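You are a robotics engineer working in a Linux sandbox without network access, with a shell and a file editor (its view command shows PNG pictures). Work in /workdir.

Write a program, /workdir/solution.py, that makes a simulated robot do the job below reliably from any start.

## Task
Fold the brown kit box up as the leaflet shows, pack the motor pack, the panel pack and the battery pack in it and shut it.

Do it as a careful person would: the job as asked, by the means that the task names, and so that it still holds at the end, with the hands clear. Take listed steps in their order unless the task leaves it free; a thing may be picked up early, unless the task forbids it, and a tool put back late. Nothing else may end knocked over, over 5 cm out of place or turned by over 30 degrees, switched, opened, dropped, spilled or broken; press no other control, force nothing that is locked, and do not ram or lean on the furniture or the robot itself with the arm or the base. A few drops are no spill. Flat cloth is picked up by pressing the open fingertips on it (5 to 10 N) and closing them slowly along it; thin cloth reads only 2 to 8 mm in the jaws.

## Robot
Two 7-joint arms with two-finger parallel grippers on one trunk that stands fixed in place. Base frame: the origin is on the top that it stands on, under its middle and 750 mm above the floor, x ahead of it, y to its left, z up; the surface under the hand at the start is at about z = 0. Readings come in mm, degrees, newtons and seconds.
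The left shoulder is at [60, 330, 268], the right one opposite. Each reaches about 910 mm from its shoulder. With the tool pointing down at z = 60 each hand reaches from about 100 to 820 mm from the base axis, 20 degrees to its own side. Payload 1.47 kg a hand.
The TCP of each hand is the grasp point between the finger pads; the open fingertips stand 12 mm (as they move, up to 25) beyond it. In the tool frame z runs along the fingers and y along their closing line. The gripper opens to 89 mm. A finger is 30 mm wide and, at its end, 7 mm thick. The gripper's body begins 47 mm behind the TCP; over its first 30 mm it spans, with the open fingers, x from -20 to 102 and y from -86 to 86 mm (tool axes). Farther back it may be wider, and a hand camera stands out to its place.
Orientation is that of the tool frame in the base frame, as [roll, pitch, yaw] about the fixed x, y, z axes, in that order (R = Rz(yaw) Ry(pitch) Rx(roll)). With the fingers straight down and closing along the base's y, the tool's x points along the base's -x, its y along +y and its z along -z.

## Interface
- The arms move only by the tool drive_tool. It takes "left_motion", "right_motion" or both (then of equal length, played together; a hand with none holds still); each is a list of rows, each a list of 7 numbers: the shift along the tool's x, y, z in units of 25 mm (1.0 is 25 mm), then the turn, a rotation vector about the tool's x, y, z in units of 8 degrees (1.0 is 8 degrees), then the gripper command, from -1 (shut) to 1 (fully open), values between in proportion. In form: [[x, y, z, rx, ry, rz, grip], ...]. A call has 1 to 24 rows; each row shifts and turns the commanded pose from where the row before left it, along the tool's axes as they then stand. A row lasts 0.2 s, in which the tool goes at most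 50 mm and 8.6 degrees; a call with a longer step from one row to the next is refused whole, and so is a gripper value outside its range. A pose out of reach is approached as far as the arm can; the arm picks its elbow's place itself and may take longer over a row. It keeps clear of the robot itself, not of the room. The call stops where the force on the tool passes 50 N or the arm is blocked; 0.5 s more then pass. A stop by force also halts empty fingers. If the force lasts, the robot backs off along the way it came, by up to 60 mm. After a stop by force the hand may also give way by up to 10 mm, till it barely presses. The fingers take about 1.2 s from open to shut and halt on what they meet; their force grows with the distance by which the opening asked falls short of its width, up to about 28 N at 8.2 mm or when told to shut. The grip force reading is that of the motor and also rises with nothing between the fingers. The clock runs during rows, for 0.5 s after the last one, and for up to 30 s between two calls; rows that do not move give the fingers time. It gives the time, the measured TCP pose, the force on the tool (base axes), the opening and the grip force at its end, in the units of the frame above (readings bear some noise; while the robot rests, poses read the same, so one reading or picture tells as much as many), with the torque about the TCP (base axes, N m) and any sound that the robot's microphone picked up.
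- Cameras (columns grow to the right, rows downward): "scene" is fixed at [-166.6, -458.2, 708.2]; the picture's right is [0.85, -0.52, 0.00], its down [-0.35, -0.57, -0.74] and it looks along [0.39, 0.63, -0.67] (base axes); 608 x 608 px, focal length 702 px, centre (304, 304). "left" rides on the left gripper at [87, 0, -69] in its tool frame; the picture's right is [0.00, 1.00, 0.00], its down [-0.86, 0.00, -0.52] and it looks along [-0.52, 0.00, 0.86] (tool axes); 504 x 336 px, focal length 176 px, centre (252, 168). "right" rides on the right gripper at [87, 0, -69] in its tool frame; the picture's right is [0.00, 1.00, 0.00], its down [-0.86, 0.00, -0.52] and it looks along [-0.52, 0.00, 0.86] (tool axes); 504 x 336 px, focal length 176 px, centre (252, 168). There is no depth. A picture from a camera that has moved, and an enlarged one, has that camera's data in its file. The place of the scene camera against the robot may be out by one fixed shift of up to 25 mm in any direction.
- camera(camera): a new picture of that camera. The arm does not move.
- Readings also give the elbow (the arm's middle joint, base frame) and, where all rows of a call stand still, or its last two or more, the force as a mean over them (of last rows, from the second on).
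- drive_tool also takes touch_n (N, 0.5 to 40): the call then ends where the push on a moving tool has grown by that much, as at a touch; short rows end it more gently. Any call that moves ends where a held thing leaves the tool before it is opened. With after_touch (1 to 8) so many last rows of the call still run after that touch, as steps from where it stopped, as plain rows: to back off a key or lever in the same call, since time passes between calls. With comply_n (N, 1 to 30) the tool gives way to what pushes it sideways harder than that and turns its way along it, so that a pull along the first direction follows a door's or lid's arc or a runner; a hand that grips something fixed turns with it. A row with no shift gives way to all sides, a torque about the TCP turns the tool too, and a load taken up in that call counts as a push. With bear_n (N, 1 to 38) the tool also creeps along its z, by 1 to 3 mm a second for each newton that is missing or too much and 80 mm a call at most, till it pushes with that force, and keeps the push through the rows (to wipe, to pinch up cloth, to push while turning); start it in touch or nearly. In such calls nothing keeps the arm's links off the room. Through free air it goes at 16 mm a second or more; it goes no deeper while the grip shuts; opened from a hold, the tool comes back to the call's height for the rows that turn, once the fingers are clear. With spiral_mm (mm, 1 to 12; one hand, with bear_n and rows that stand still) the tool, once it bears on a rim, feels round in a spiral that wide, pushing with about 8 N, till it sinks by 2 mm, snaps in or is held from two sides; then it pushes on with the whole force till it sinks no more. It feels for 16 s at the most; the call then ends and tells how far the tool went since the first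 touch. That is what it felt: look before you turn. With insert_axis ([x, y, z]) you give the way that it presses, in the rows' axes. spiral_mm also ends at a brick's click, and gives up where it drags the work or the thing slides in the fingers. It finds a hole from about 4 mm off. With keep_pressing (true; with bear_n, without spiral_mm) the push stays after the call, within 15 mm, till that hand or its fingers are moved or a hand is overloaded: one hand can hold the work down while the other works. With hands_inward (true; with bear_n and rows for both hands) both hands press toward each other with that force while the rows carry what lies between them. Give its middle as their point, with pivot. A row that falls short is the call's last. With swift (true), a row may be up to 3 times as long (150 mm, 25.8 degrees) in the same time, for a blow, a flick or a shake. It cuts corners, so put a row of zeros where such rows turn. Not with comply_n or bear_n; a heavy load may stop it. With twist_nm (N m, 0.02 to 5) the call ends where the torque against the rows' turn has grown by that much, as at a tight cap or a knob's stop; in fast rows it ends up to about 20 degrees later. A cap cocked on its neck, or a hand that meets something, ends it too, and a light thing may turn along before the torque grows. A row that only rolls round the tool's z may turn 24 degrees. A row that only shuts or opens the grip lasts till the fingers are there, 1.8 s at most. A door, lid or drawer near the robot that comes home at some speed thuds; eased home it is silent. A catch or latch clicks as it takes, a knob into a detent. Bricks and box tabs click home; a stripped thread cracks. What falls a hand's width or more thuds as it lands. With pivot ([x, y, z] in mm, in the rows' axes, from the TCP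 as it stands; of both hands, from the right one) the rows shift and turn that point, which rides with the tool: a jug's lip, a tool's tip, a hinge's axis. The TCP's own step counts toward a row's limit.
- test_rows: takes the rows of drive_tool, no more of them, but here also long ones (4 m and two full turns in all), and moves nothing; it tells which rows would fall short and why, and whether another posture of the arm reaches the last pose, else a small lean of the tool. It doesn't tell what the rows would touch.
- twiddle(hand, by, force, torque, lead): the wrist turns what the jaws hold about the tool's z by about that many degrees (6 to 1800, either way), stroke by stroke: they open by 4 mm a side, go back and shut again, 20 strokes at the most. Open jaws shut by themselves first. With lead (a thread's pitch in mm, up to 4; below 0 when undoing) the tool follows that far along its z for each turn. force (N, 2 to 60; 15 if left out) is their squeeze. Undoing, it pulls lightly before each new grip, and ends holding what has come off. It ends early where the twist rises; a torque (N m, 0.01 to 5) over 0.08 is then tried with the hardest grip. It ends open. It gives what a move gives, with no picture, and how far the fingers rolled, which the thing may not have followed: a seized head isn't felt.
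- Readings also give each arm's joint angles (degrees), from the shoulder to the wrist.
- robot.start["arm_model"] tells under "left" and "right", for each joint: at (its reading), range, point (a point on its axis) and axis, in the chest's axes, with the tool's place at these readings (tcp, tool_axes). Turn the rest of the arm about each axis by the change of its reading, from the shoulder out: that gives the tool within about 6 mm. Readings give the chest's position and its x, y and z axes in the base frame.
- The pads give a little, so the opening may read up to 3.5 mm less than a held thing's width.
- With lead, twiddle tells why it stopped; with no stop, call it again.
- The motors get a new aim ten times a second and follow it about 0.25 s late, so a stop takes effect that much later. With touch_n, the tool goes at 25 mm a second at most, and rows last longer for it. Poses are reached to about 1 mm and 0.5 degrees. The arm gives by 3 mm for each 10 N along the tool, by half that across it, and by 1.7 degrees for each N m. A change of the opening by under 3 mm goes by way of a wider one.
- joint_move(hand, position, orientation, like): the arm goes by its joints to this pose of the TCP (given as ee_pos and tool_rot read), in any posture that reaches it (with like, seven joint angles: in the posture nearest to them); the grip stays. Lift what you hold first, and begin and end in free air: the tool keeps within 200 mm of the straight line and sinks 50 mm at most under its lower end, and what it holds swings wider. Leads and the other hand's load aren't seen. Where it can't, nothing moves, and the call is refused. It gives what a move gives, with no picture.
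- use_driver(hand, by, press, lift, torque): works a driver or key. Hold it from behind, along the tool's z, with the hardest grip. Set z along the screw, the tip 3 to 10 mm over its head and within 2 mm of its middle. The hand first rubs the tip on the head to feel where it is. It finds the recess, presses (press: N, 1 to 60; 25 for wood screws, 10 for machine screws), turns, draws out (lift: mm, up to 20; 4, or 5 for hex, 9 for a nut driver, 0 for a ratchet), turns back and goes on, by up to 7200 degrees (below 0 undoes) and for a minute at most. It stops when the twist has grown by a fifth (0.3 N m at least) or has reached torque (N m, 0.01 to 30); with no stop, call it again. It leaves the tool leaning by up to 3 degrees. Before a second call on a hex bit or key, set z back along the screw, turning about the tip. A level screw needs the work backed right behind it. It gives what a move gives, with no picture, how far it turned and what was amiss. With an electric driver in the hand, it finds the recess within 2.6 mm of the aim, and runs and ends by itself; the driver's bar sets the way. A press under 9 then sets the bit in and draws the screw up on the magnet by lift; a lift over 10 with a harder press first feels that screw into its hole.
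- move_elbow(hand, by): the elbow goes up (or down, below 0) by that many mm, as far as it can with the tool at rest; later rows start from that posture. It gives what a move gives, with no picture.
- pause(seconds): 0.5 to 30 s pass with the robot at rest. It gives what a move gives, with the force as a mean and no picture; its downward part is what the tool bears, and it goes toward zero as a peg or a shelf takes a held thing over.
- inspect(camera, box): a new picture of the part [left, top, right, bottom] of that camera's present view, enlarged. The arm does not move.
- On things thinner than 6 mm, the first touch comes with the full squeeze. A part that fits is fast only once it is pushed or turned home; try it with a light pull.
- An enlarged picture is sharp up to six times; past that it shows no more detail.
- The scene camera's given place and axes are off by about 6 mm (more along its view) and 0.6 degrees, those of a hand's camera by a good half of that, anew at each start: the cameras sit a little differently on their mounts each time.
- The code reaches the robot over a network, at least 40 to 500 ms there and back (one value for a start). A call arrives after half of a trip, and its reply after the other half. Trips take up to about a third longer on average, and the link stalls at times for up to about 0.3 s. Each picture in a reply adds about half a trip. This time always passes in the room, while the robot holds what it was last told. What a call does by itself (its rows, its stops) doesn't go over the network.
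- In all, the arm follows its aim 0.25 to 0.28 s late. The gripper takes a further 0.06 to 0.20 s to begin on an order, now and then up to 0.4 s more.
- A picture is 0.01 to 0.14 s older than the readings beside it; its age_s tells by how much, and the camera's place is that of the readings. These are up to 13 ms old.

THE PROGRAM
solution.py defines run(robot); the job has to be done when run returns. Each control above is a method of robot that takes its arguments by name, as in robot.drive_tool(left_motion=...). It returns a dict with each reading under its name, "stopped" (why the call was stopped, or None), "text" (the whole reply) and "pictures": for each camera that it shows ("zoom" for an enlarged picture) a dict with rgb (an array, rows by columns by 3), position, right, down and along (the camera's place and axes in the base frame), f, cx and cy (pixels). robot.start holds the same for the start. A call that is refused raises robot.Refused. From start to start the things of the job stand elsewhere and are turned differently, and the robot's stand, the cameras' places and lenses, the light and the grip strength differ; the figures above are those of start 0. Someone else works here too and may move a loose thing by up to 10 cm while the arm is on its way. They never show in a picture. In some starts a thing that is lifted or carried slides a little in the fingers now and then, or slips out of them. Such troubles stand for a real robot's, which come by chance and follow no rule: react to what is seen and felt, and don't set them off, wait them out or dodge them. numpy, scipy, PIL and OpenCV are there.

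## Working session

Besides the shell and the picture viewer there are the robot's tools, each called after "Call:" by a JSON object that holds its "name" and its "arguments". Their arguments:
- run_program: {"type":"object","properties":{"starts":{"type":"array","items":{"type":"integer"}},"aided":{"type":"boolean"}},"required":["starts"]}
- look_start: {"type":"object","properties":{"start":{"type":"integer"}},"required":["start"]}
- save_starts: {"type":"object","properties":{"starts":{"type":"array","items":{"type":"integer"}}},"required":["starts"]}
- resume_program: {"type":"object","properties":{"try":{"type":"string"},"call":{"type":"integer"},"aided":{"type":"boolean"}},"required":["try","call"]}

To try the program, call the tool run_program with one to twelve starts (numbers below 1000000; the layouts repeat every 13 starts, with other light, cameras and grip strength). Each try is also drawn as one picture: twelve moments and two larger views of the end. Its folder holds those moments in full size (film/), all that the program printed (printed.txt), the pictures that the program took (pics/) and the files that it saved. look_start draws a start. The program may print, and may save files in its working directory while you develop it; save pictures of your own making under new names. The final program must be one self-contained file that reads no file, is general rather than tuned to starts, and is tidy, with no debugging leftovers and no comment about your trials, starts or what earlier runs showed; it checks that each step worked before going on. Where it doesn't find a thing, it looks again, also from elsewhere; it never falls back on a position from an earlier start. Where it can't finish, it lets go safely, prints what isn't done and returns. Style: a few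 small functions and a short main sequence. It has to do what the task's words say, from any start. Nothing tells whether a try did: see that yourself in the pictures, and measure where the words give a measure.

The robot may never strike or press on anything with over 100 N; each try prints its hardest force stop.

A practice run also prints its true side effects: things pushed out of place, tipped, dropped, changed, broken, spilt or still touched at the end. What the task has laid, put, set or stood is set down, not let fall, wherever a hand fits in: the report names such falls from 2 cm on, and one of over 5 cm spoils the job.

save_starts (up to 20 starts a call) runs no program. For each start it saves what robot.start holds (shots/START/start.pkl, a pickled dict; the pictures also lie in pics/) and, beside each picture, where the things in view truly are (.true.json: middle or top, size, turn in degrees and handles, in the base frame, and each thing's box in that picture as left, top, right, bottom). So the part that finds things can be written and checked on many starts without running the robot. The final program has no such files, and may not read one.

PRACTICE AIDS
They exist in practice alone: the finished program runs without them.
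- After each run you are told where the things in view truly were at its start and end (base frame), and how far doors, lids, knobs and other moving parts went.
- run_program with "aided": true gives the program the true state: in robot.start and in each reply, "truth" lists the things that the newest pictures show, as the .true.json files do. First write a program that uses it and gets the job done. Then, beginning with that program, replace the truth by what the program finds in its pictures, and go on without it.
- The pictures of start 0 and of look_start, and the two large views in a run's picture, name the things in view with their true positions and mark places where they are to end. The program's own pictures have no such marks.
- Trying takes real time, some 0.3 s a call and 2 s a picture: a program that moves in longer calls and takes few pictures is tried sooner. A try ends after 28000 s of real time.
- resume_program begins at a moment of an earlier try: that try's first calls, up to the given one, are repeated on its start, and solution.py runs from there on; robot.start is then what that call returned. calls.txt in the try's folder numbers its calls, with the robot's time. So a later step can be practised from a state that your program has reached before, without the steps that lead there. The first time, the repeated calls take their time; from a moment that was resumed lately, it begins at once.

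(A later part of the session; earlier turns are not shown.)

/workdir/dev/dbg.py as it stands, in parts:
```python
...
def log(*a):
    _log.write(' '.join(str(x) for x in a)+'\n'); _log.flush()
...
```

```bash
cd /workdir; cat > dev/v.sh <<'E'
#!/bin/bash
# v.sh run from nlines
cd /workdir; echo "## $1"; sed -n "/${2:-VARIANT}/,\$p" runs/$1/log.txt | sed 's/j\[[^]]*\]//g; s/ [0-9]*s / /; s/\.[0-9]*//g; s/  */ /g; s/\[ /[/g; s/ \]/]/g; s/ o0//g; s/ e\[0 0 0\]//g' | grep -v "^behind\|^bring" | head -${3:-22} | cut -c1-170
E
chmod +x dev/v.sh; for s in 39 41 42 44; do dev/v.sh 065_start$s; done
```

```text
## 065_start39
VARIANT S50 65
 see look True err[-0 -0] -0 moved [-0 0] 
hold F[45 -77 73] e[1 0 3] F[-2 -1 10] box[0 0 2] 1
upright N[53 81 171] F[0 2 0] F[46 -77 73] e[2 0 3] F[0 -5 13] lid=7 box[1 -1 2] 1
114 N[52 67 117] e[-0 -0 1] F[0 2 2] F[46 -77 73] e[2 0 3] F[0 -3 11] bw=91 lid=22 box[1 -1 2] 1
over N[53 49 107] e[1 2 7] F[-6 21 23] F[46 -81 73] e[2 -2 3] F[1 -12 12] fbe=109 flap=64 lid=39 box[2 -2 1] -0
F gone N[53 45 101] e[1 -2 1] F[0 1 3] F[44 -112 108] F[1 -1 0] fbe=105 flap=52 lid=47 box[3 -4 2] -1
154 N[54 42 100] e[1 -0 8] F[-6 14 22] F[45 -87 123] e[0 -2 -1] F[0 -8 -2] flap=62 nbe=102 box[3 -7 2] -2
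154 60 N[54 41 100] e[2 -0 8] F[-4 11 21] F[45 -85 115] e[0 -3 -1] F[0 -7 -2] flap=74 box[4 -7 2] -2
154 85 N[54 41 100] e[2 -0 8] F[-6 12 25] F[45 -80 106] e[0 -4 -2] F[3 -7 -5] flap=88 box[4 -7 2] -2
155 108 N[54 41 100] e[2 -0 9] F[-4 9 24] F[45 -72 100] e[0 -3 -3] F[2 -5 -5] flap=104 box[4 -7 2] -2
160 108 N[55 36 92] e[2 -2 5] F[1 3 9] F[45 -73 91] e[0 -2 -1] F[0 -2 -1] fbe=102 flap=122 lid=60 box[4 -8 2] -2
164 104 N[55 33 90] e[2 -2 5] F[1 3 11] F[45 -75 83] e[0 -1 -0] F[1 -3 -2] fbe=95 lid=66 box[4 -8 2] -2
167 100 N[55 32 88] e[2 -2 5] F[2 2 10] F[46 -77 77] e[1 -1 -0] F[1 -3 -2] fbe=92 lid=70 box[4 -8 2] -2
171 N[55 29 86] e[2 -2 7] F[1 5 16] F[45 -78 75] e[0 -2 -1] F[0 -3 -4] flap=125 lid=73 box[4 -8 2] -2
F off N[53 29 81] e[0 -2 2] F[2 0 4] F[47 -121 107] F[0 0 0] flap=96 lid=82 nbe=91 box[4 -8 2] -2
177 N[53 27 78] e[0 -2 2] F[0 1 3] flap=92 lid=88 box[4 -8 2] -2
free N[50 25 137] F[0 0 0] bw=87 fbe=89 box[3 -8 2] -2
home N[19 -33 72] F[0 -2 3] flap=86 lid=94 box[3 -8 2] -2
 see look_round True err[0 -3] -0 BIGERR moved [3 -11] bw=84/88 lid=90/94 flap=86/86
==== shut_lid done, calls 518
state bw=88 fbe=89 ffe=90 fs=90 fwg=94 flap=86 fw=89 iw=94 lid=94 nbe=90 nfe=90 ns=90 nwg=93 wt=86 box[0 4 2] 1
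## 065_start41
VARIANT S50 65
 see look True err[0 0] -0 moved [-0 1] 
hold F[45 -78 73] e[2 -0 4] F[-1 -1 11] box[0 1 2] 0
upright N[53 79 171] F[0 1 0] F[45 -78 73] e[2 -0 4] F[-2 -3 12] bw=87 lid=7 box[1 0 2] 0
114 N[53 67 117] e[0 -0 1] F[1 3 4] F[45 -78 73] e[2 -0 4] F[-1 -4 12] bw=91 lid=21 box[1 0 2] 0
over N[54 50 107] e[2 3 7] F[-8 21 23] F[46 -80 73] e[3 -2 3] F[2 -9 8] fbe=109 flap=64 lid=39 box[2 -1 1] -1
F gone N[54 46 101] e[1 -1 1] F[2 1 3] F[47 -116 107] F[-2 1 0] fbe=106 flap=53 lid=48 nbe=106 box[3 -3 2] -1
154 N[55 43 100] e[3 0 8] F[-7 14 24] F[43 -87 123] e[-2 -2 -2] F[2 -9 -2] flap=64 box[3 -4 2] -2
154 60 N[55 43 100] e[3 0 7] F[-5 12 21] F[43 -85 114] e[-1 -2 -1] F[1 -7 -3] flap=77 box[4 -5 2] -3
154 85 N[56 42 99] e[3 0 8] F[-4 10 22] F[42 -77 105] e[-2 -1 -3] F[3 -6 -6] flap=93 box[4 -5 2] -3
155 108 N[56 41 98] e[4 -0 8] F[-3 9 22] F[42 -70 99] e[-2 -1 -4] F[1 -5 -5] flap=110 box[4 -5 2] -3
160 108 N[56 37 91] e[3 -1 4] F[0 2 12] F[43 -71 91] e[-1 -0 -1] F[0 -3 -3] fbe=98 flap=124 lid=62 box[4 -6 2] -3
164 104 N[56 34 89] e[3 -2 4] F[0 3 11] F[43 -73 82] e[-1 0 -1] F[-1 -3 -2] fbe=94 lid=67 box[4 -6 2] -3
167 100 N[56 31 87] e[3 -2 4] F[2 3 12] F[44 -75 76] e[-0 0 -1] F[0 -3 -2] lid=71 box[4 -6 2] -3
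171 N[56 29 86] e[3 -2 7] F[0 2 15] F[43 -76 75] e[-1 0 -1] F[0 -3 0] flap=127 box[4 -6 2] -3
F off N[54 30 81] e[2 -1 2] F[2 -1 4] F[44 -120 106] F[1 0 0] flap=96 lid=82 nbe=91 box[4 -6 2] -3
177 N[53 28 77] e[1 -1 1] F[1 0 4] flap=91 lid=89 box[4 -6 2] -3
free N[54 28 138] F[1 0 0] bw=87 fbe=90 box[3 -6 2] -3
home N[21 -37 73] F[0 0 2] flap=86 lid=94 box[3 -6 2] -3
 see look_round True err[1 -0] 0 moved [4 -6] bw=87/88 lid=92/94 flap=86/86
==== shut_lid done, calls 607
state bw=88 fbe=90 ffe=90 fs=89 fwg=91 flap=86 fw=90 iw=98 lid=94 nbe=90 nfe=90 ns=89 nwg=93 wt=81 box[-1 0 2] -0
## 065_start42
VARIANT S50 77
 see look True err[-1 1] 0 moved [-0 -0] 
hold F[46 -78 73] e[1 2 5] F[0 -1 10] box[1 -1 2] -0
upright N[51 83 172] F[0 1 1] F[46 -78 73] e[1 1 5] F[0 -2 9] lid=7 box[1 -1 2] -0
114 N[51 68 117] e[-1 0 1] F[-1 2 3] F[46 -78 73] e[1 1 5] F[0 -1 10] bw=91 lid=20 box[1 -1 2] -0
over N[53 51 107] e[0 3 7] F[-6 18 20] F[46 -81 73] e[2 -0 5] F[-1 -7 10] fbe=107 lid=38 box[2 -2 1] -0
F gone N[53 47 103] e[0 -0 3] F[1 1 3] F[46 -113 108] F[0 0 0] flap=61 lid=45 box[3 -4 2] -1
154 N[54 44 100] e[1 1 7] F[-5 12 21] F[45 -86 124] e[0 -1 -0] F[2 -7 -3] fbe=103 flap=70 nbe=103 box[3 -6 2] -2
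154 60 N[54 43 100] e[2 0 7] F[-4 8 19] F[45 -83 116] e[0 -0 -0] F[1 -4 -2] flap=82 box[4 -6 2] -2
154 85 N[54 42 99] e[2 0 8] F[-4 10 21] F[45 -77 107] e[0 -1 -1] F[2 -5 -5] flap=96 lid=48 box[4 -7 2] -2
155 108 N[54 42 94] e[2 0 4] F[2 4 9] F[45 -67 104] F[-1 -2 -1] flap=124 lid=54 box[4 -7 2] -3
160 108 N[54 38 91] e[2 -0 4] F[2 3 10] F[45 -69 93] e[0 1 0] F[1 -2 -1] fbe=100 flap=129 lid=61 box[4 -7 2] -3
164 104 N[54 35 89] e[1 -0 4] F[3 1 9] F[46 -73 84] e[1 0 0] F[-1 -2 -1] fbe=91 lid=66 box[4 -7 2] -3
167 100 N[54 33 87] e[1 -0 5] F[0 2 10] F[45 -75 77] e[0 1 0] F[0 -1 -2] flap=126 lid=70 box[4 -7 2] -3
171 N[54 31 86] e[1 -0 7] F[-1 5 17] F[45 -75 76] e[0 0 -1] F[0 -3 -4] flap=130 lid=72 box[4 -7 2] -3
F off N[52 31 81] e[0 -0 2] F[2 0 3] F[45 -119 108] F[1 0 0] flap=96 lid=81 box[3 -7 2] -3
177 N[52 28 77] e[-0 -0 1] F[1 1 3] flap=92 lid=88 box[3 -7 2] -3
free N[51 30 137] F[-1 1 0] bw=72 flap=79 lid=58 nbe=88 box[3 -7 2] -3
home N[18 -35 80] F[-1 -1 2] bw=87 flap=31 lid=89 box[-12 -36 2] -7
 see look_round True err[-1 1] -0 moved [-13 -34] bw=52/51 lid=52/52 flap=41/43
AGAIN shut_lid
state bw=51 fbe=89 ffe=90 fs=90 fwg=94 flap=43 fw=89 iw=93 lid=52 nbe=88 nfe=90 ns=89 nwg=92 wt=86 box[2 -1 2] 0
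## 065_start44
VARIANT S40 65
 see look True err[-2 1] -0 moved [-0 0] 
hold F[44 -77 74] e[0 0 3] F[-2 -2 10] box[2 -1 2] 0
upright N[50 80 172] F[0 0 0] F[44 -76 74] e[0 0 3] F[-1 -1 10] lid=7 box[2 -2 2] 0
114 N[53 71 106] e[1 -0 0] F[-1 2 3] F[44 -76 74] e[0 0 3] F[-1 -1 10] bw=91 lid=20 box[2 -2 2] 0
over N[54 58 100] e[2 2 5] F[-5 15 17] F[45 -78 74] e[0 -1 3] F[0 -5 9] fbe=109 lid=38 box[2 -3 1] 0
F gone N[54 55 96] e[1 -0 2] F[1 2 5] F[44 -113 109] F[0 0 0] flap=51 lid=43 nbe=109 box[2 -5 2] -1
154 N[53 51 92] e[1 0 4] F[-4 6 13] F[44 -85 126] e[-0 0 0] F[-1 -2 -1] fbe=106 nbe=106 box[0 -8 2] -3
154 60 N[54 51 92] e[1 -0 4] F[-2 5 13] F[45 -81 117] e[0 1 0] F[0 -2 0] flap=66 box[1 -9 2] -3
154 85 N[54 51 92] e[1 0 5] F[-3 8 15] F[45 -75 109] e[0 1 0] F[0 -3 -2] flap=83 box[1 -9 2] -3
155 108 N[54 51 92] e[2 0 6] F[-5 9 21] F[46 -69 102] e[1 -0 -0] F[2 -5 -2] flap=96 box[1 -9 2] -3
160 108 N[55 48 91] e[2 -0 8] F[-5 9 23] F[45 -71 91] e[0 0 -1] F[2 -4 -2] flap=102 lid=48 box[1 -10 2] -3
164 104 N[55 45 90] e[3 -0 8] F[-5 7 22] F[45 -74 82] e[0 0 -1] F[-1 -3 -3] lid=52 box[2 -10 2] -3
167 100 N[56 43 90] e[3 -1 9] F[-5 9 24] F[45 -76 77] e[0 -0 -0] F[2 -7 0] lid=54 box[2 -10 2] -3
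171 N[56 40 90] e[3 -1 12] F[-7 12 33] F[45 -77 76] e[0 -1 -1] F[0 -7 -3] box[2 -10 1] -3
F off N[55 40 80] e[2 -1 2] F[3 0 6] F[46 -118 107] F[0 1 0] fbe=102 flap=62 lid=78 nbe=103 box[2 -10 2] -3
177 N[54 37 79] e[2 -1 3] F[1 2 8] fbe=98 flap=58 lid=82 nbe=98 box[2 -11 2] -3
free N[54 38 139] F[1 1 0] bw=64 fbe=92 lid=55 nbe=95 box[1 -20 2] -7
home N[19 -35 79] F[0 -1 3] bw=88 fbe=90 flap=43 lid=87 nbe=90 box[-21 -61 2] -14
reset F[-0 20 231] F[0 0 0] o89 bw=51 flap=51 lid=49 box[-21 -61 2] -14
 see look_round True err[-1 2] -0 moved [-21 -57] bw=55/51 lid=46/49 flap=57/51
AGAIN shut_lid
```

```bash
cd /workdir; for s in 40 48; do dev/v.sh 065_start$s VARIANT 19; done; dev/v.sh 065_start47 VARIANT 21;  dev/v.sh 065_start46 "AGAIN shut" 30
```

```text
## 065_start40
VARIANT H70 65
 see look True err[1 0] 0 moved [0 0] 
hold F[-19 -77 74] e[0 1 3] F[0 -1 11] box[-1 -1 2] -0
upright N[51 81 172] F[-1 1 0] F[-19 -77 74] e[0 1 3] F[0 -1 11] lid=7 box[-1 -1 2] -0
114 N[67 60 134] F[0 2 1] F[-19 -77 74] e[0 1 3] F[0 -2 11] lid=21 box[-1 -1 2] -0
over N[72 32 120] e[4 0 8] F[1 11 19] F[-20 -83 72] e[-0 -4 1] F[0 -10 4] flap=61 lid=41 box[2 -3 1] -3
F gone N[68 31 113] e[0 -0 1] F[1 1 2] F[-21 -117 106] F[-1 0 0] bw=91 flap=53 lid=47 box[0 -2 2] -6
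taken N[67 31 112] e[0 -0 0] F[0 0 0] F[-19 -64 130] F[-1 -1 0] flap=96 box[0 -1 2] -7
N gone N[67 41 126] F[-1 0 -1] F[-19 -64 130] F[1 0 1] box[0 -1 2] -7
braced N[-18 79 48] e[-0 -0 -0] F[-1 3 2] F[-18 -64 130] e[0 -0 0] F[0 -2 1] flap=108 box[0 -10 2] -7
150 100 N[-17 79 48] e[0 -1 -0] F[0 1 0] F[-20 -68 115] e[-0 0 0] F[-1 -2 1] flap=112 box[0 -11 2] -7
156 108 N[-17 79 49] e[0 -1 0] F[0 0 2] F[-20 -69 101] F[1 0 0] flap=85 lid=43 box[0 -12 2] -7
160 108 N[-17 79 49] e[0 -0 -0] F[0 1 2] F[-20 -71 91] F[-1 -1 2] box[0 -12 2] -7
164 104 N[-17 79 49] e[0 -0 -0] F[0 1 0] F[-19 -74 84] F[-1 0 0] box[0 -12 2] -7
167 100 N[-17 79 48] e[0 -0 -0] F[0 2 0] F[-20 -76 77] e[-0 -0 0] F[0 -2 3] flap=93 lid=48 box[0 -12 2] -7
F off N[-17 79 49] e[0 -1 0] F[1 0 1] F[-20 -120 107] F[-1 0 0] flap=69 lid=43 box[0 -12 2] -7
free N[-17 89 110] F[0 1 1] bw=73 lid=31 box[-1 -25 2] -5
home N[19 -35 78] F[1 1 3] bw=91 flap=47 lid=84 box[10 -71 2] -12
reset F[-0 20 231] F[0 -1 0] o89 bw=50 flap=54 lid=43 box[10 -72 2] -12
## 065_start48
VARIANT H70 77
 see look True err[-0 1] -0 moved [0 0] 
hold F[-18 -79 73] e[4 0 5] F[-1 -1 12] box[0 -2 2] -0
upright N[52 78 174] F[0 1 0] F[-19 -79 73] e[4 0 5] F[2 -2 12] lid=7 box[0 -1 2] -0
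114 N[66 60 134] F[0 0 2] F[-19 -79 73] e[3 0 5] F[2 -1 12] bw=91 lid=21 box[0 -1 2] -0
over N[73 31 121] e[6 0 10] F[-1 14 21] F[-19 -82 73] e[3 -2 5] F[0 -8 11] lid=39 box[4 -4 1] -4
F gone N[69 30 112] e[2 -1 0] F[1 1 3] F[-17 -113 112] F[0 1 0] flap=65 lid=47 box[3 -3 2] -5
taken N[69 30 112] e[1 -0 0] F[0 0 1] F[-19 -63 130] F[0 -1 1] flap=100 box[3 -3 2] -5
N gone N[71 40 126] F[-1 1 0] F[-19 -63 129] e[-0 -0 -0] F[0 -1 0] bw=86 flap=83 lid=35 box[3 -7 2] -7
braced N[-18 81 47] F[0 1 1] F[-19 -63 129] e[0 0 -0] F[0 0 0] bw=80 lid=32 box[7 -40 2] -4
150 100 N[-17 81 47] e[0 -0 0] F[1 1 1] F[-20 -69 114] F[0 0 1] flap=86 box[7 -40 2] -4
156 108 N[-17 81 47] e[0 -0 0] F[0 0 0] F[-20 -67 102] F[0 0 1] flap=100 box[7 -40 2] -4
160 108 N[-17 81 47] e[0 -0 0] F[0 0 0] F[-20 -71 92] F[0 -1 1] bw=77 flap=107 lid=37 box[7 -40 2] -4
164 104 N[-17 81 48] e[0 -0 0] F[-1 0 0] F[-19 -74 84] F[0 0 0] flap=83 box[7 -40 2] -4
167 100 N[-17 81 48] e[0 -0 0] F[1 1 1] F[-20 -76 76] F[0 0 0] box[7 -40 2] -4
F off N[-17 81 48] F[1 1 0] F[-21 -120 108] F[-1 -1 0] box[7 -40 2] -4
free N[-16 88 109] F[0 1 0] bw=68 lid=29 box[7 -42 2] -3
home N[18 -35 79] F[1 -1 3] bw=90 flap=53 lid=83 box[14 -70 2] -7
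reset F[0 22 231] F[-1 1 0] o88 bw=50 flap=65 lid=43 box[14 -70 2] -7
## 065_start47
VARIANT S50 92
 see look True err[1 0] -0 moved [0 -0] 
hold F[45 -78 74] e[2 1 3] F[1 -2 11] box[-1 -1 2] -0
upright N[52 79 172] F[0 1 1] F[45 -78 73] e[2 1 3] F[1 -1 12] bw=88 flap=95 lid=6 box[-1 -1 2] -0
114 N[53 69 118] e[0 0 2] F[0 2 2] F[45 -78 73] e[2 1 3] F[2 -2 11] bw=91 lid=19 box[-1 -1 2] -0
over N[53 48 102] e[0 0 1] F[1 1 3] F[45 -78 73] e[2 1 3] F[1 -2 9] lid=50 box[-1 -1 2] -0
F gone N[53 48 101] e[0 0 1] F[1 1 2] F[44 -110 107] F[-1 1 0] box[-1 -1 2] -0
154 N[53 43 94] e[0 0 1] F[1 1 4] F[45 -84 126] F[-1 0 0] lid=62 box[-1 -2 2] -0
154 60 N[53 43 93] e[0 0 1] F[0 0 4] F[45 -83 116] F[0 0 0] box[-1 -2 2] -0
154 85 N[53 42 92] e[1 0 1] F[-1 1 3] F[45 -76 109] F[0 -1 1] box[-1 -2 2] -0
155 108 N[53 42 91] e[1 0 1] F[-1 3 2] F[45 -69 102] e[-0 -1 -1] F[-1 -3 1] flap=118 lid=66 box[-1 -2 2] -0
160 108 N[53 39 88] e[1 0 1] F[-1 3 3] F[45 -72 91] e[0 -1 -1] F[0 -4 1] flap=122 lid=71 box[-1 -2 2] -0
164 104 N[53 36 86] e[0 0 1] F[1 2 4] F[45 -74 83] F[0 -2 0] lid=75 box[-1 -2 2] -0
167 100 N[53 34 85] e[1 0 2] F[-2 3 6] F[45 -76 77] e[0 -0 0] F[0 -2 -1] flap=118 box[-1 -2 2] -0
171 N[53 32 84] e[1 0 4] F[-3 4 13] F[44 -77 75] e[-0 -1 -1] F[0 -4 -3] lid=78 box[-1 -2 2] -0
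F off N[54 31 80] e[1 -0 1] F[1 0 3] F[45 -121 107] F[1 1 -1] flap=95 lid=84 box[-1 -2 2] -0
177 N[52 29 77] e[0 0 1] F[1 0 4] lid=89 box[-1 -2 2] -0
free N[53 30 138] F[0 1 0] bw=75 fbe=89 lid=58 box[-1 -2 2] -0
home N[21 -34 72] F[0 -1 2] bw=88 lid=95 box[-21 -31 2] -5
 see look_round True err[0 15] 0 BIGERR moved [-18 -15] bw=70/51 lid=37/55 flap=103/94
AGAIN shut_lid
## 065_start46
AGAIN shut_lid
state bw=52 fbe=88 ffe=90 fs=90 fwg=95 flap=79 fw=89 iw=94 lid=53 nbe=90 nfe=90 ns=90 nwg=94 wt=85 box[0 -1 2] 0
 see look True err[0 0] 0 moved [0 -0] 
pinched F[19 -67 53] F[1 0 0] o10 box[-1 1 2] 0
carried F[20 -67 53] F[0 1 -1] o10 box[0 1 2] -0
 see look_round True err[-0 0] 0 moved [-0 0] bw=52/51 lid=52/53 flap=78/79
VARIANT S50 77
 see look True err[-0 0] 0 moved [0 -0] 
hold F[46 -76 73] e[2 1 4] F[-1 -1 11] box[2 2 2] 1
upright N[48 81 173] F[0 1 1] F[46 -76 73] e[2 1 4] F[-1 0 10] box[2 2 2] 1
114 N[58 69 126] e[5 1 10] F[-2 12 25] F[47 -77 73] e[3 1 4] F[-1 -5 14] bw=60 fbe=93 lid=63 box[4 1 1] 0
 ! 526 stopped in row 4 (right hand): the force on the tool passed its limit at 64 N (the readings are from after the stop)
TROUBLE shut_lid stopped in row 4 (right hand): the force on the tool passed its limit at 64 N (the readings are from after the stop); the commanded pose is now the measu
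at N[61 63 126] F[0 3 3] o1 F[48 -80 73] F[-1 -3 4] fbe=101 box[6 -1 2] -1
 see look_round True err[-0 -0] 0 moved [6 -2] bw=51/52 lid=54/54 flap=75/79
AGAIN shut_lid
state bw=52 fbe=92 ffe=90 fs=90 fwg=95 flap=79 fw=89 iw=95 lid=54 nbe=95 nfe=90 ns=90 nwg=93 wt=84 box[0 1 2] 0
FAILED shut_lid did not work
at N[93 291 343] e[0 -0 0] F[-1 1 0] o89 F[-5 25 231] F[0 0 0] o89 box[0 1 2] 0
```

```bash
cd /workdir; for s in 26 29 33; do sed -n '/==== pack_box/,$p' runs/061_start$s/log.txt | grep "^upright\|^over\|^F gone\|^braced" | head -4| sed 's/j\[[^]]*\]//g; s/ [0-9]*s / /; s/\.[0-9]*//g; s/  */ /g; s/\[ /[/g; s/ \]/]/g; s/ o0//g; s/ e\[0 0 0\]//g'; done; for s in 39 42 49 44; do grep -B9 "TROUBLE \(far\|near\)_side" runs/065_start$s/log.txt | sed 's/j\[[^]]*\]//g; s/ [0-9]*s / /; s/  */ /g; s/\[ /[/g; s/ \]/]/g; s/ o0//g; s/ e\[0. 0. 0.\]//g' | cut -c1-150; done
```

```text
upright N[53 120 166] F[0 1 0] o80 F[42 -78 74] e[1 0 3] F[-1 -1 12] lid=7 box[0 -3 2] -0
over N[52 54 87] e[0 1 0] F[0 1 5] o82 F[42 -78 74] e[1 0 3] F[1 -2 9] bw=91 lid=40 box[0 -3 2] -0
F gone N[51 54 86] e[-0 1 -0] F[0 1 2] o82 F[43 -113 99] F[0 -1 0] flap=59 box[-3 -14 2] -4
braced N[51 53 74] e[-0 0 -0] F[0 3 1] o69 lid=31 box[-10 -30 2] -10
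upright N[52 121 163] F[0 1 0] o80 F[41 -79 73] e[3 -0 5] F[-1 0 10] lid=7 box[0 0 2] 0
over N[52 52 88] e[1 -0 1] F[1 1 4] o83 F[41 -79 73] e[3 -0 4] F[0 -3 11] bw=91 flap=63 lid=40 box[0 0 2] 0
F gone N[51 52 87] e[0 -0 0] F[1 1 2] o82 F[46 -114 100] F[0 0 0] flap=54 lid=43 box[-1 -5 2] -2
braced N[51 52 76] e[-0 -0 1] F[0 1 2] o68 lid=56 box[-3 -13 2] -6
upright N[52 121 164] F[0 1 -1] o80 F[42 -79 72] e[2 1 3] F[0 -2 8] bw=88 flap=65 lid=7 box[0 1 2] 1
over N[52 54 87] F[1 2 4] o83 F[42 -79 72] e[2 1 3] F[0 -4 8] bw=90 flap=61 lid=42 box[0 1 2] 1
F gone N[51 53 86] e[-0 0 -0] F[1 1 3] o82 F[47 -114 99] F[0 0 0] flap=53 box[-1 -5 2] -2
braced N[52 53 73] F[0 2 1] o68 lid=61 box[-2 -10 1] -4
state box[2 1 2] 0
bring [-11.2 -2.9 0.] 4.018733311908221
 see look True err[0.4 -1.2] 0.0 moved [1.9 -0.2] 
hold N[-74.6 -47.1 27.7] e[-3.5 -5.9 7.3] F[-7 0 22] box[0 0 2] -0
table F[134. -8. 25.6] e[0.3 2. 2.3] F[1 1 4] o46 box[0 0 2] -0
no edge
folded F[56.8 -10.2 42.3] F[-1 -1 0] o25 box[0 1 2] -0
left F[97.9 -10.2 134.2] F[-1 0 0] o41 box[1 1 2] -0
 see look True err[0.5 -1.8] 0.5 moved [1.1 -0.6] fs=-12/-0 ffe=-3/0 fbe=0/0
TROUBLE far_side the far side does not stand
state box[2 0 2] 0
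bring [-8.3 -4.8 0.] 15.384761790620018
 see look True err[-0.9 -0.7] 0.0 moved [0.9 -0.7] 
hold N[-60.4 -60.2 27.] e[-2.4 -4.8 5.5] F[-7 1 21] box[1 0 2] -0
table F[134.4 -9.3 25.5] e[0.7 0.7 2.2] F[0 -1 5] o45 box[2 0 2] -0
no edge
folded F[55. -10.5 42.8] F[0 -1 1] o24 box[2 0 2] -0
left F[98.2 -10.7 134.7] F[0 0 -1] o40 box[2 0 2] -0
 see look True err[-0.7 -0.5] 0.4 moved [1.4 -0.5] fs=-1/-0 ffe=-1/0 fbe=0/0
TROUBLE far_side the far side does not stand
state box[1 1 2] -0
bring [10. -7.2 0.] -4.690180156142958
 see look True err[-1. -0.8] -0.1 moved [0.4 0.3] 
hold N[-50.2 -52.3 27.5] e[-1.8 -5.3 6.1] F[-6 1 22] box[2 -1 2] -0
table F[133.3 -9.3 25.9] e[-0.3 0.7 2.6] F[-1 -1 4] o44 box[2 -1 2] -0
no edge
folded F[56.5 -11.6 38.9] F[-1 0 0] o24 box[3 -1 2] 1
left F[98.2 -8.2 135.8] F[0 0 0] o40 box[3 -1 2] 1
 see look True err[-1.7 0.] 0.3 moved [1.5 -1.] fs=-1/-0 ffe=-0/0 fbe=0/0
TROUBLE far_side the far side does not stand
 see look_round True err[-1.1 1.] -0.2 moved [-1.4 -0.9] 
bring [1.4 0.9 0.] 0.2381021656238147
 see look True err[-1.1 1.3] -0.1 moved [-0. 0.3] 
hold N[58.5 4. 28.6] e[7.2 -4.7 8.4] F[7 2 22] fs=75 box[1 -1 2] 0
table F[-133.3 -4.6 25.9] e[0.3 0.4 2.6] F[0 -1 4] o45 box[0 -1 2] 0
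no edge
folded F[-53.8 -6. 42.2] F[0 0 0] o24 box[0 -1 2] 0
left F[-98. -5.8 134.2] F[0 1 -1] o40 box[0 -1 2] 0
 see look True err[-1.9 -1.3] -0.1 moved [-1.7 -2.4] ns=24/-0 nfe=1/0 nbe=5/0
TROUBLE near_side the near side does not stand
```

```bash
cd /workdir; ls dev; wc -l dev/*.py; cat dev/b.sh; cat dev/rig.py
```

```text
b.sh
base.py
bx.sh
cheat.py
data.py
dbg.py
dbg2.py
e1.py
e2.py
fam.py
fold.py
kin.py
last.sh
lay.py
lg.sh
lib0.py
lid.py
look.py
m.py
main.py
maps.py
mk.sh
old
packs.py
place.py
pp.py
r.py
reach.py
rig.py
s0.py
s1.py
s2.py
s3.py
s4.py
s5.py
s6.py
see.py
sols.py
sub.py
sum.sh
t0.py
tray.py
u.py
v.sh
x1.py
x2.py
x3.py
   237 dev/base.py
    35 dev/cheat.py
    24 dev/data.py
    54 dev/dbg.py
    28 dev/dbg2.py
    22 dev/e1.py
    23 dev/e2.py
    29 dev/fam.py
    64 dev/fold.py
    24 dev/kin.py
    28 dev/lay.py
    79 dev/lib0.py
   146 dev/lid.py
   117 dev/look.py
    15 dev/m.py
    54 dev/main.py
    30 dev/maps.py
    83 dev/packs.py
    24 dev/place.py
     6 dev/pp.py
     2 dev/r.py
    26 dev/reach.py
   169 dev/rig.py
    34 dev/s0.py
    29 dev/s1.py
    29 dev/s2.py
    59 dev/s3.py
    24 dev/s4.py
    22 dev/s5.py
    40 dev/s6.py
   217 dev/see.py
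    18 dev/sols.py
     5 dev/sub.py
    27 dev/t0.py
   204 dev/tray.py
    16 dev/u.py
    12 dev/x1.py
    21 dev/x2.py
     9 dev/x3.py
  2085 total
#!/bin/bash
cd /workdir; dev/mk.sh dev/rig.py dev/dbg.py dev/see.py dev/base.py dev/look.py dev/tray.py dev/lid.py dev/packs.py dev/main.py dev/dbg2.py; python3 -c "import os;os.chdir('/tmp');exec(open('/workdir/solution.py').read())"
import re
from contextlib import suppress

import cv2
import numpy as np
from scipy.spatial.transform import Rotation

X, Y, Z = np.eye(3)
WIDE = 89.0                      # the jaws' full opening


class Failed(Exception):
    """A step did not work and cannot be put right."""


def vec(*v):
    return np.array(v, float)


def unit(v):
    return np.asarray(v, float) / np.linalg.norm(v)


def turn(axis, degrees):
    return Rotation.from_rotvec(unit(axis) * np.radians(degrees)).as_matrix()


def sin(degrees):
    return np.sin(np.radians(degrees))


def cos(degrees):
    return np.cos(np.radians(degrees))


def tool(camera_side, lean_x=0, lean_y=0, spin=0):
    """Tool axes: fingers down, the wrist leaning toward +x and +y by these angles."""
    z = -unit([np.tan(np.radians(lean_x)), np.tan(np.radians(lean_y)), 1])
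    x = turn(Z, spin) @ camera_side
    x = unit(x - z * (x @ z))
    return np.stack([x, np.cross(z, x), z], 1)


def tip_length(opening):
    """How far the fingertips stand beyond the TCP; they swing on 55 mm links."""
    return np.sqrt(55 ** 2 - (opening / 2 - 9) ** 2) - 29.9


def at_tip(point, axes, opening, side=None, out=0.0):
    """The pose that puts the middle between the fingertips on a point; with side, the
    inner edge of the fingertip on that side (or the place `out` mm behind that edge)."""
    tcp = point - axes[:, 2] * tip_length(opening)
    if side is not None:
        tcp = tcp - axes[:, 1] * np.sign(axes[:, 1] @ side) * (opening / 2 + out)
    return tcp, axes, opening


def between(a, b, step=40.0, rows=1):
    """Evenly spaced poses from a (left out) to b, each within a row's limits."""
    swing = Rotation.from_matrix(a[1].T @ b[1]).as_rotvec()
    n = int(max(rows, np.ceil(np.linalg.norm(b[0] - a[0]) / step), np.ceil(np.degrees(np.linalg.norm(swing)) / 8.4)))
    return [(a[0] + (b[0] - a[0]) * t, a[1] @ Rotation.from_rotvec(swing * t).as_matrix(), b[2])
            for t in np.arange(1, n + 1) / n]


def shifted(pose, by, opening=None):
    return pose[0] + by, pose[1], pose[2] if opening is None else opening


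class Frame:
    """A frame on the table; y may be mirrored."""

    def __init__(self, x=0.0, y=0.0, yaw=0.0, mirror=1):
        self.origin, self.yaw, self.mirror = vec(x, y, 0), yaw, mirror
        self.flip = np.diag([1.0, mirror, 1.0])
        self.axes = turn(Z, yaw) @ self.flip

    def out(self, pose):
        return self.origin + self.axes @ pose[0], self.axes @ pose[1] @ self.flip, pose[2]

    def into(self, pose):
        return self.axes.T @ (pose[0] - self.origin), self.axes.T @ pose[1] @ self.flip, pose[2]


class Rig:
    """The two arms. Poses are (TCP, tool axes, opening) in self.frame."""

    def __init__(self, robot):
        self.robot, self.reply, self.frame = robot, robot.start, Frame()
        self.side, self.carrying, self.clicks = {'N': 'left', 'F': 'right'}, False, 0
        self.aim = {side: self.read(side) for side in ('left', 'right')}
        self.cameras, self.clutter, self.angle = {}, np.zeros((0, 3)), dict.fromkeys(PANELS, 0.0)

    def read(self, side):
        axes = Rotation.from_euler('xyz', self.reply[side + '_tool_rot'], degrees=True).as_matrix()
        return vec(*self.reply[side + '_ee_pos']), axes, self.reply[side + '_opening']

    def pose(self, hand):
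        return self.frame.into(self.read(self.side[hand]))

    def goal(self, hand):
        return self.frame.into(self.aim[self.side[hand]])

    def force(self, hand):
        return self.frame.axes.T @ vec(*self.reply[self.side[hand] + '_contact_force'])

    def joints(self, hand):
        return vec(*self.reply[self.side[hand] + '_joint angles'])

    def rows(self, side, path):
        rows, (p, r, _) = [], self.aim[side]
        for q, s, opening in path:
            swing = np.degrees(Rotation.from_matrix(r.T @ s).as_rotvec())
            grip = np.clip(2 * opening / WIDE - 1, -1, 1)
            rows.append([float(v) for v in (*(r.T @ (q - p) / 25), *(swing / 8), grip)])
            p, r = q, s
        return rows

    def move(self, step=40.0, options=None, **routes):
        """Takes each named hand through its poses; two hands keep in step. False if stopped."""
        here = {hand: self.goal(hand) for hand in routes}
        paths = {self.side[hand]: [] for hand in routes}
        for i in range(max(map(len, routes.values()))):
            there = {hand: route[min(i, len(route) - 1)] for hand, route in routes.items()}
            n = max(len(between(here[hand], there[hand], step)) for hand in routes)
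            for hand in routes:
                paths[self.side[hand]] += map(self.frame.out, between(here[hand], there[hand], step, n))
            here = there
        while any(paths.values()):
            motions = {side + '_motion': self.rows(side, path[:24]) for side, path in paths.items()}
            self.reply = self.robot.drive_tool(**motions, **(options or {}))
            stopped = self.reply['stopped']
            self.clicks += sum(heard.count('click') for heard in re.findall(r'heard: (.*)', self.reply['text']))
            short = [float(mm) for mm in re.findall(r'short by ([\d.]+) mm', self.reply['text'])]
            for side, path in paths.items():
                self.aim[side] = path[:24][-1]
                if stopped or options or np.linalg.norm(self.reply[side + '_contact_force']) < 2:
                    self.aim[side] = self.read(side)[:2] + self.aim[side][2:]
            if stopped:
                self.aim = {side: self.read(side)[:2] + aim[2:] for side, aim in self.aim.items()}
            if max(short, default=0) > 6:
                raise Failed('a pose was out of reach')
            if stopped and 'left the tool' in stopped and not self.carrying:
                row = int(re.search(r'row (\d+)', stopped).group(1))
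                paths = {side: between(self.aim[side], path[row - 1], rows=3) + path[row:] for side, path in paths.items()}
            elif stopped and (not options or 'as was asked' not in stopped):
                raise Failed(stopped)
            elif stopped:
                return False
            else:
                paths = {side: path[24:] for side, path in paths.items()}
        return True

    def press(self, hand, by):
        """Shifts the aim of a hand that is in touch with something."""
        pose = shifted(self.goal(hand), by)
        self.move(**{hand: [pose]})
        self.aim[self.side[hand]] = self.frame.out(pose)

    def swing(self, hand, pose, like=None):
        """Goes by the joints, in the posture nearest to `like`."""
        side = self.side[hand]
        p, r, _ = self.frame.out(pose)
        self.reply = self.robot.joint_move(
            hand=side, position=p.tolist(), orientation=Rotation.from_matrix(r).as_euler('xyz', degrees=True).tolist(),
            **({'like': list(like)} if like is not None else {}))
        self.aim[side] = self.read(side)[:2] + self.aim[side][2:]
        if self.reply['stopped']:
            raise Failed(self.reply['stopped'])
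```

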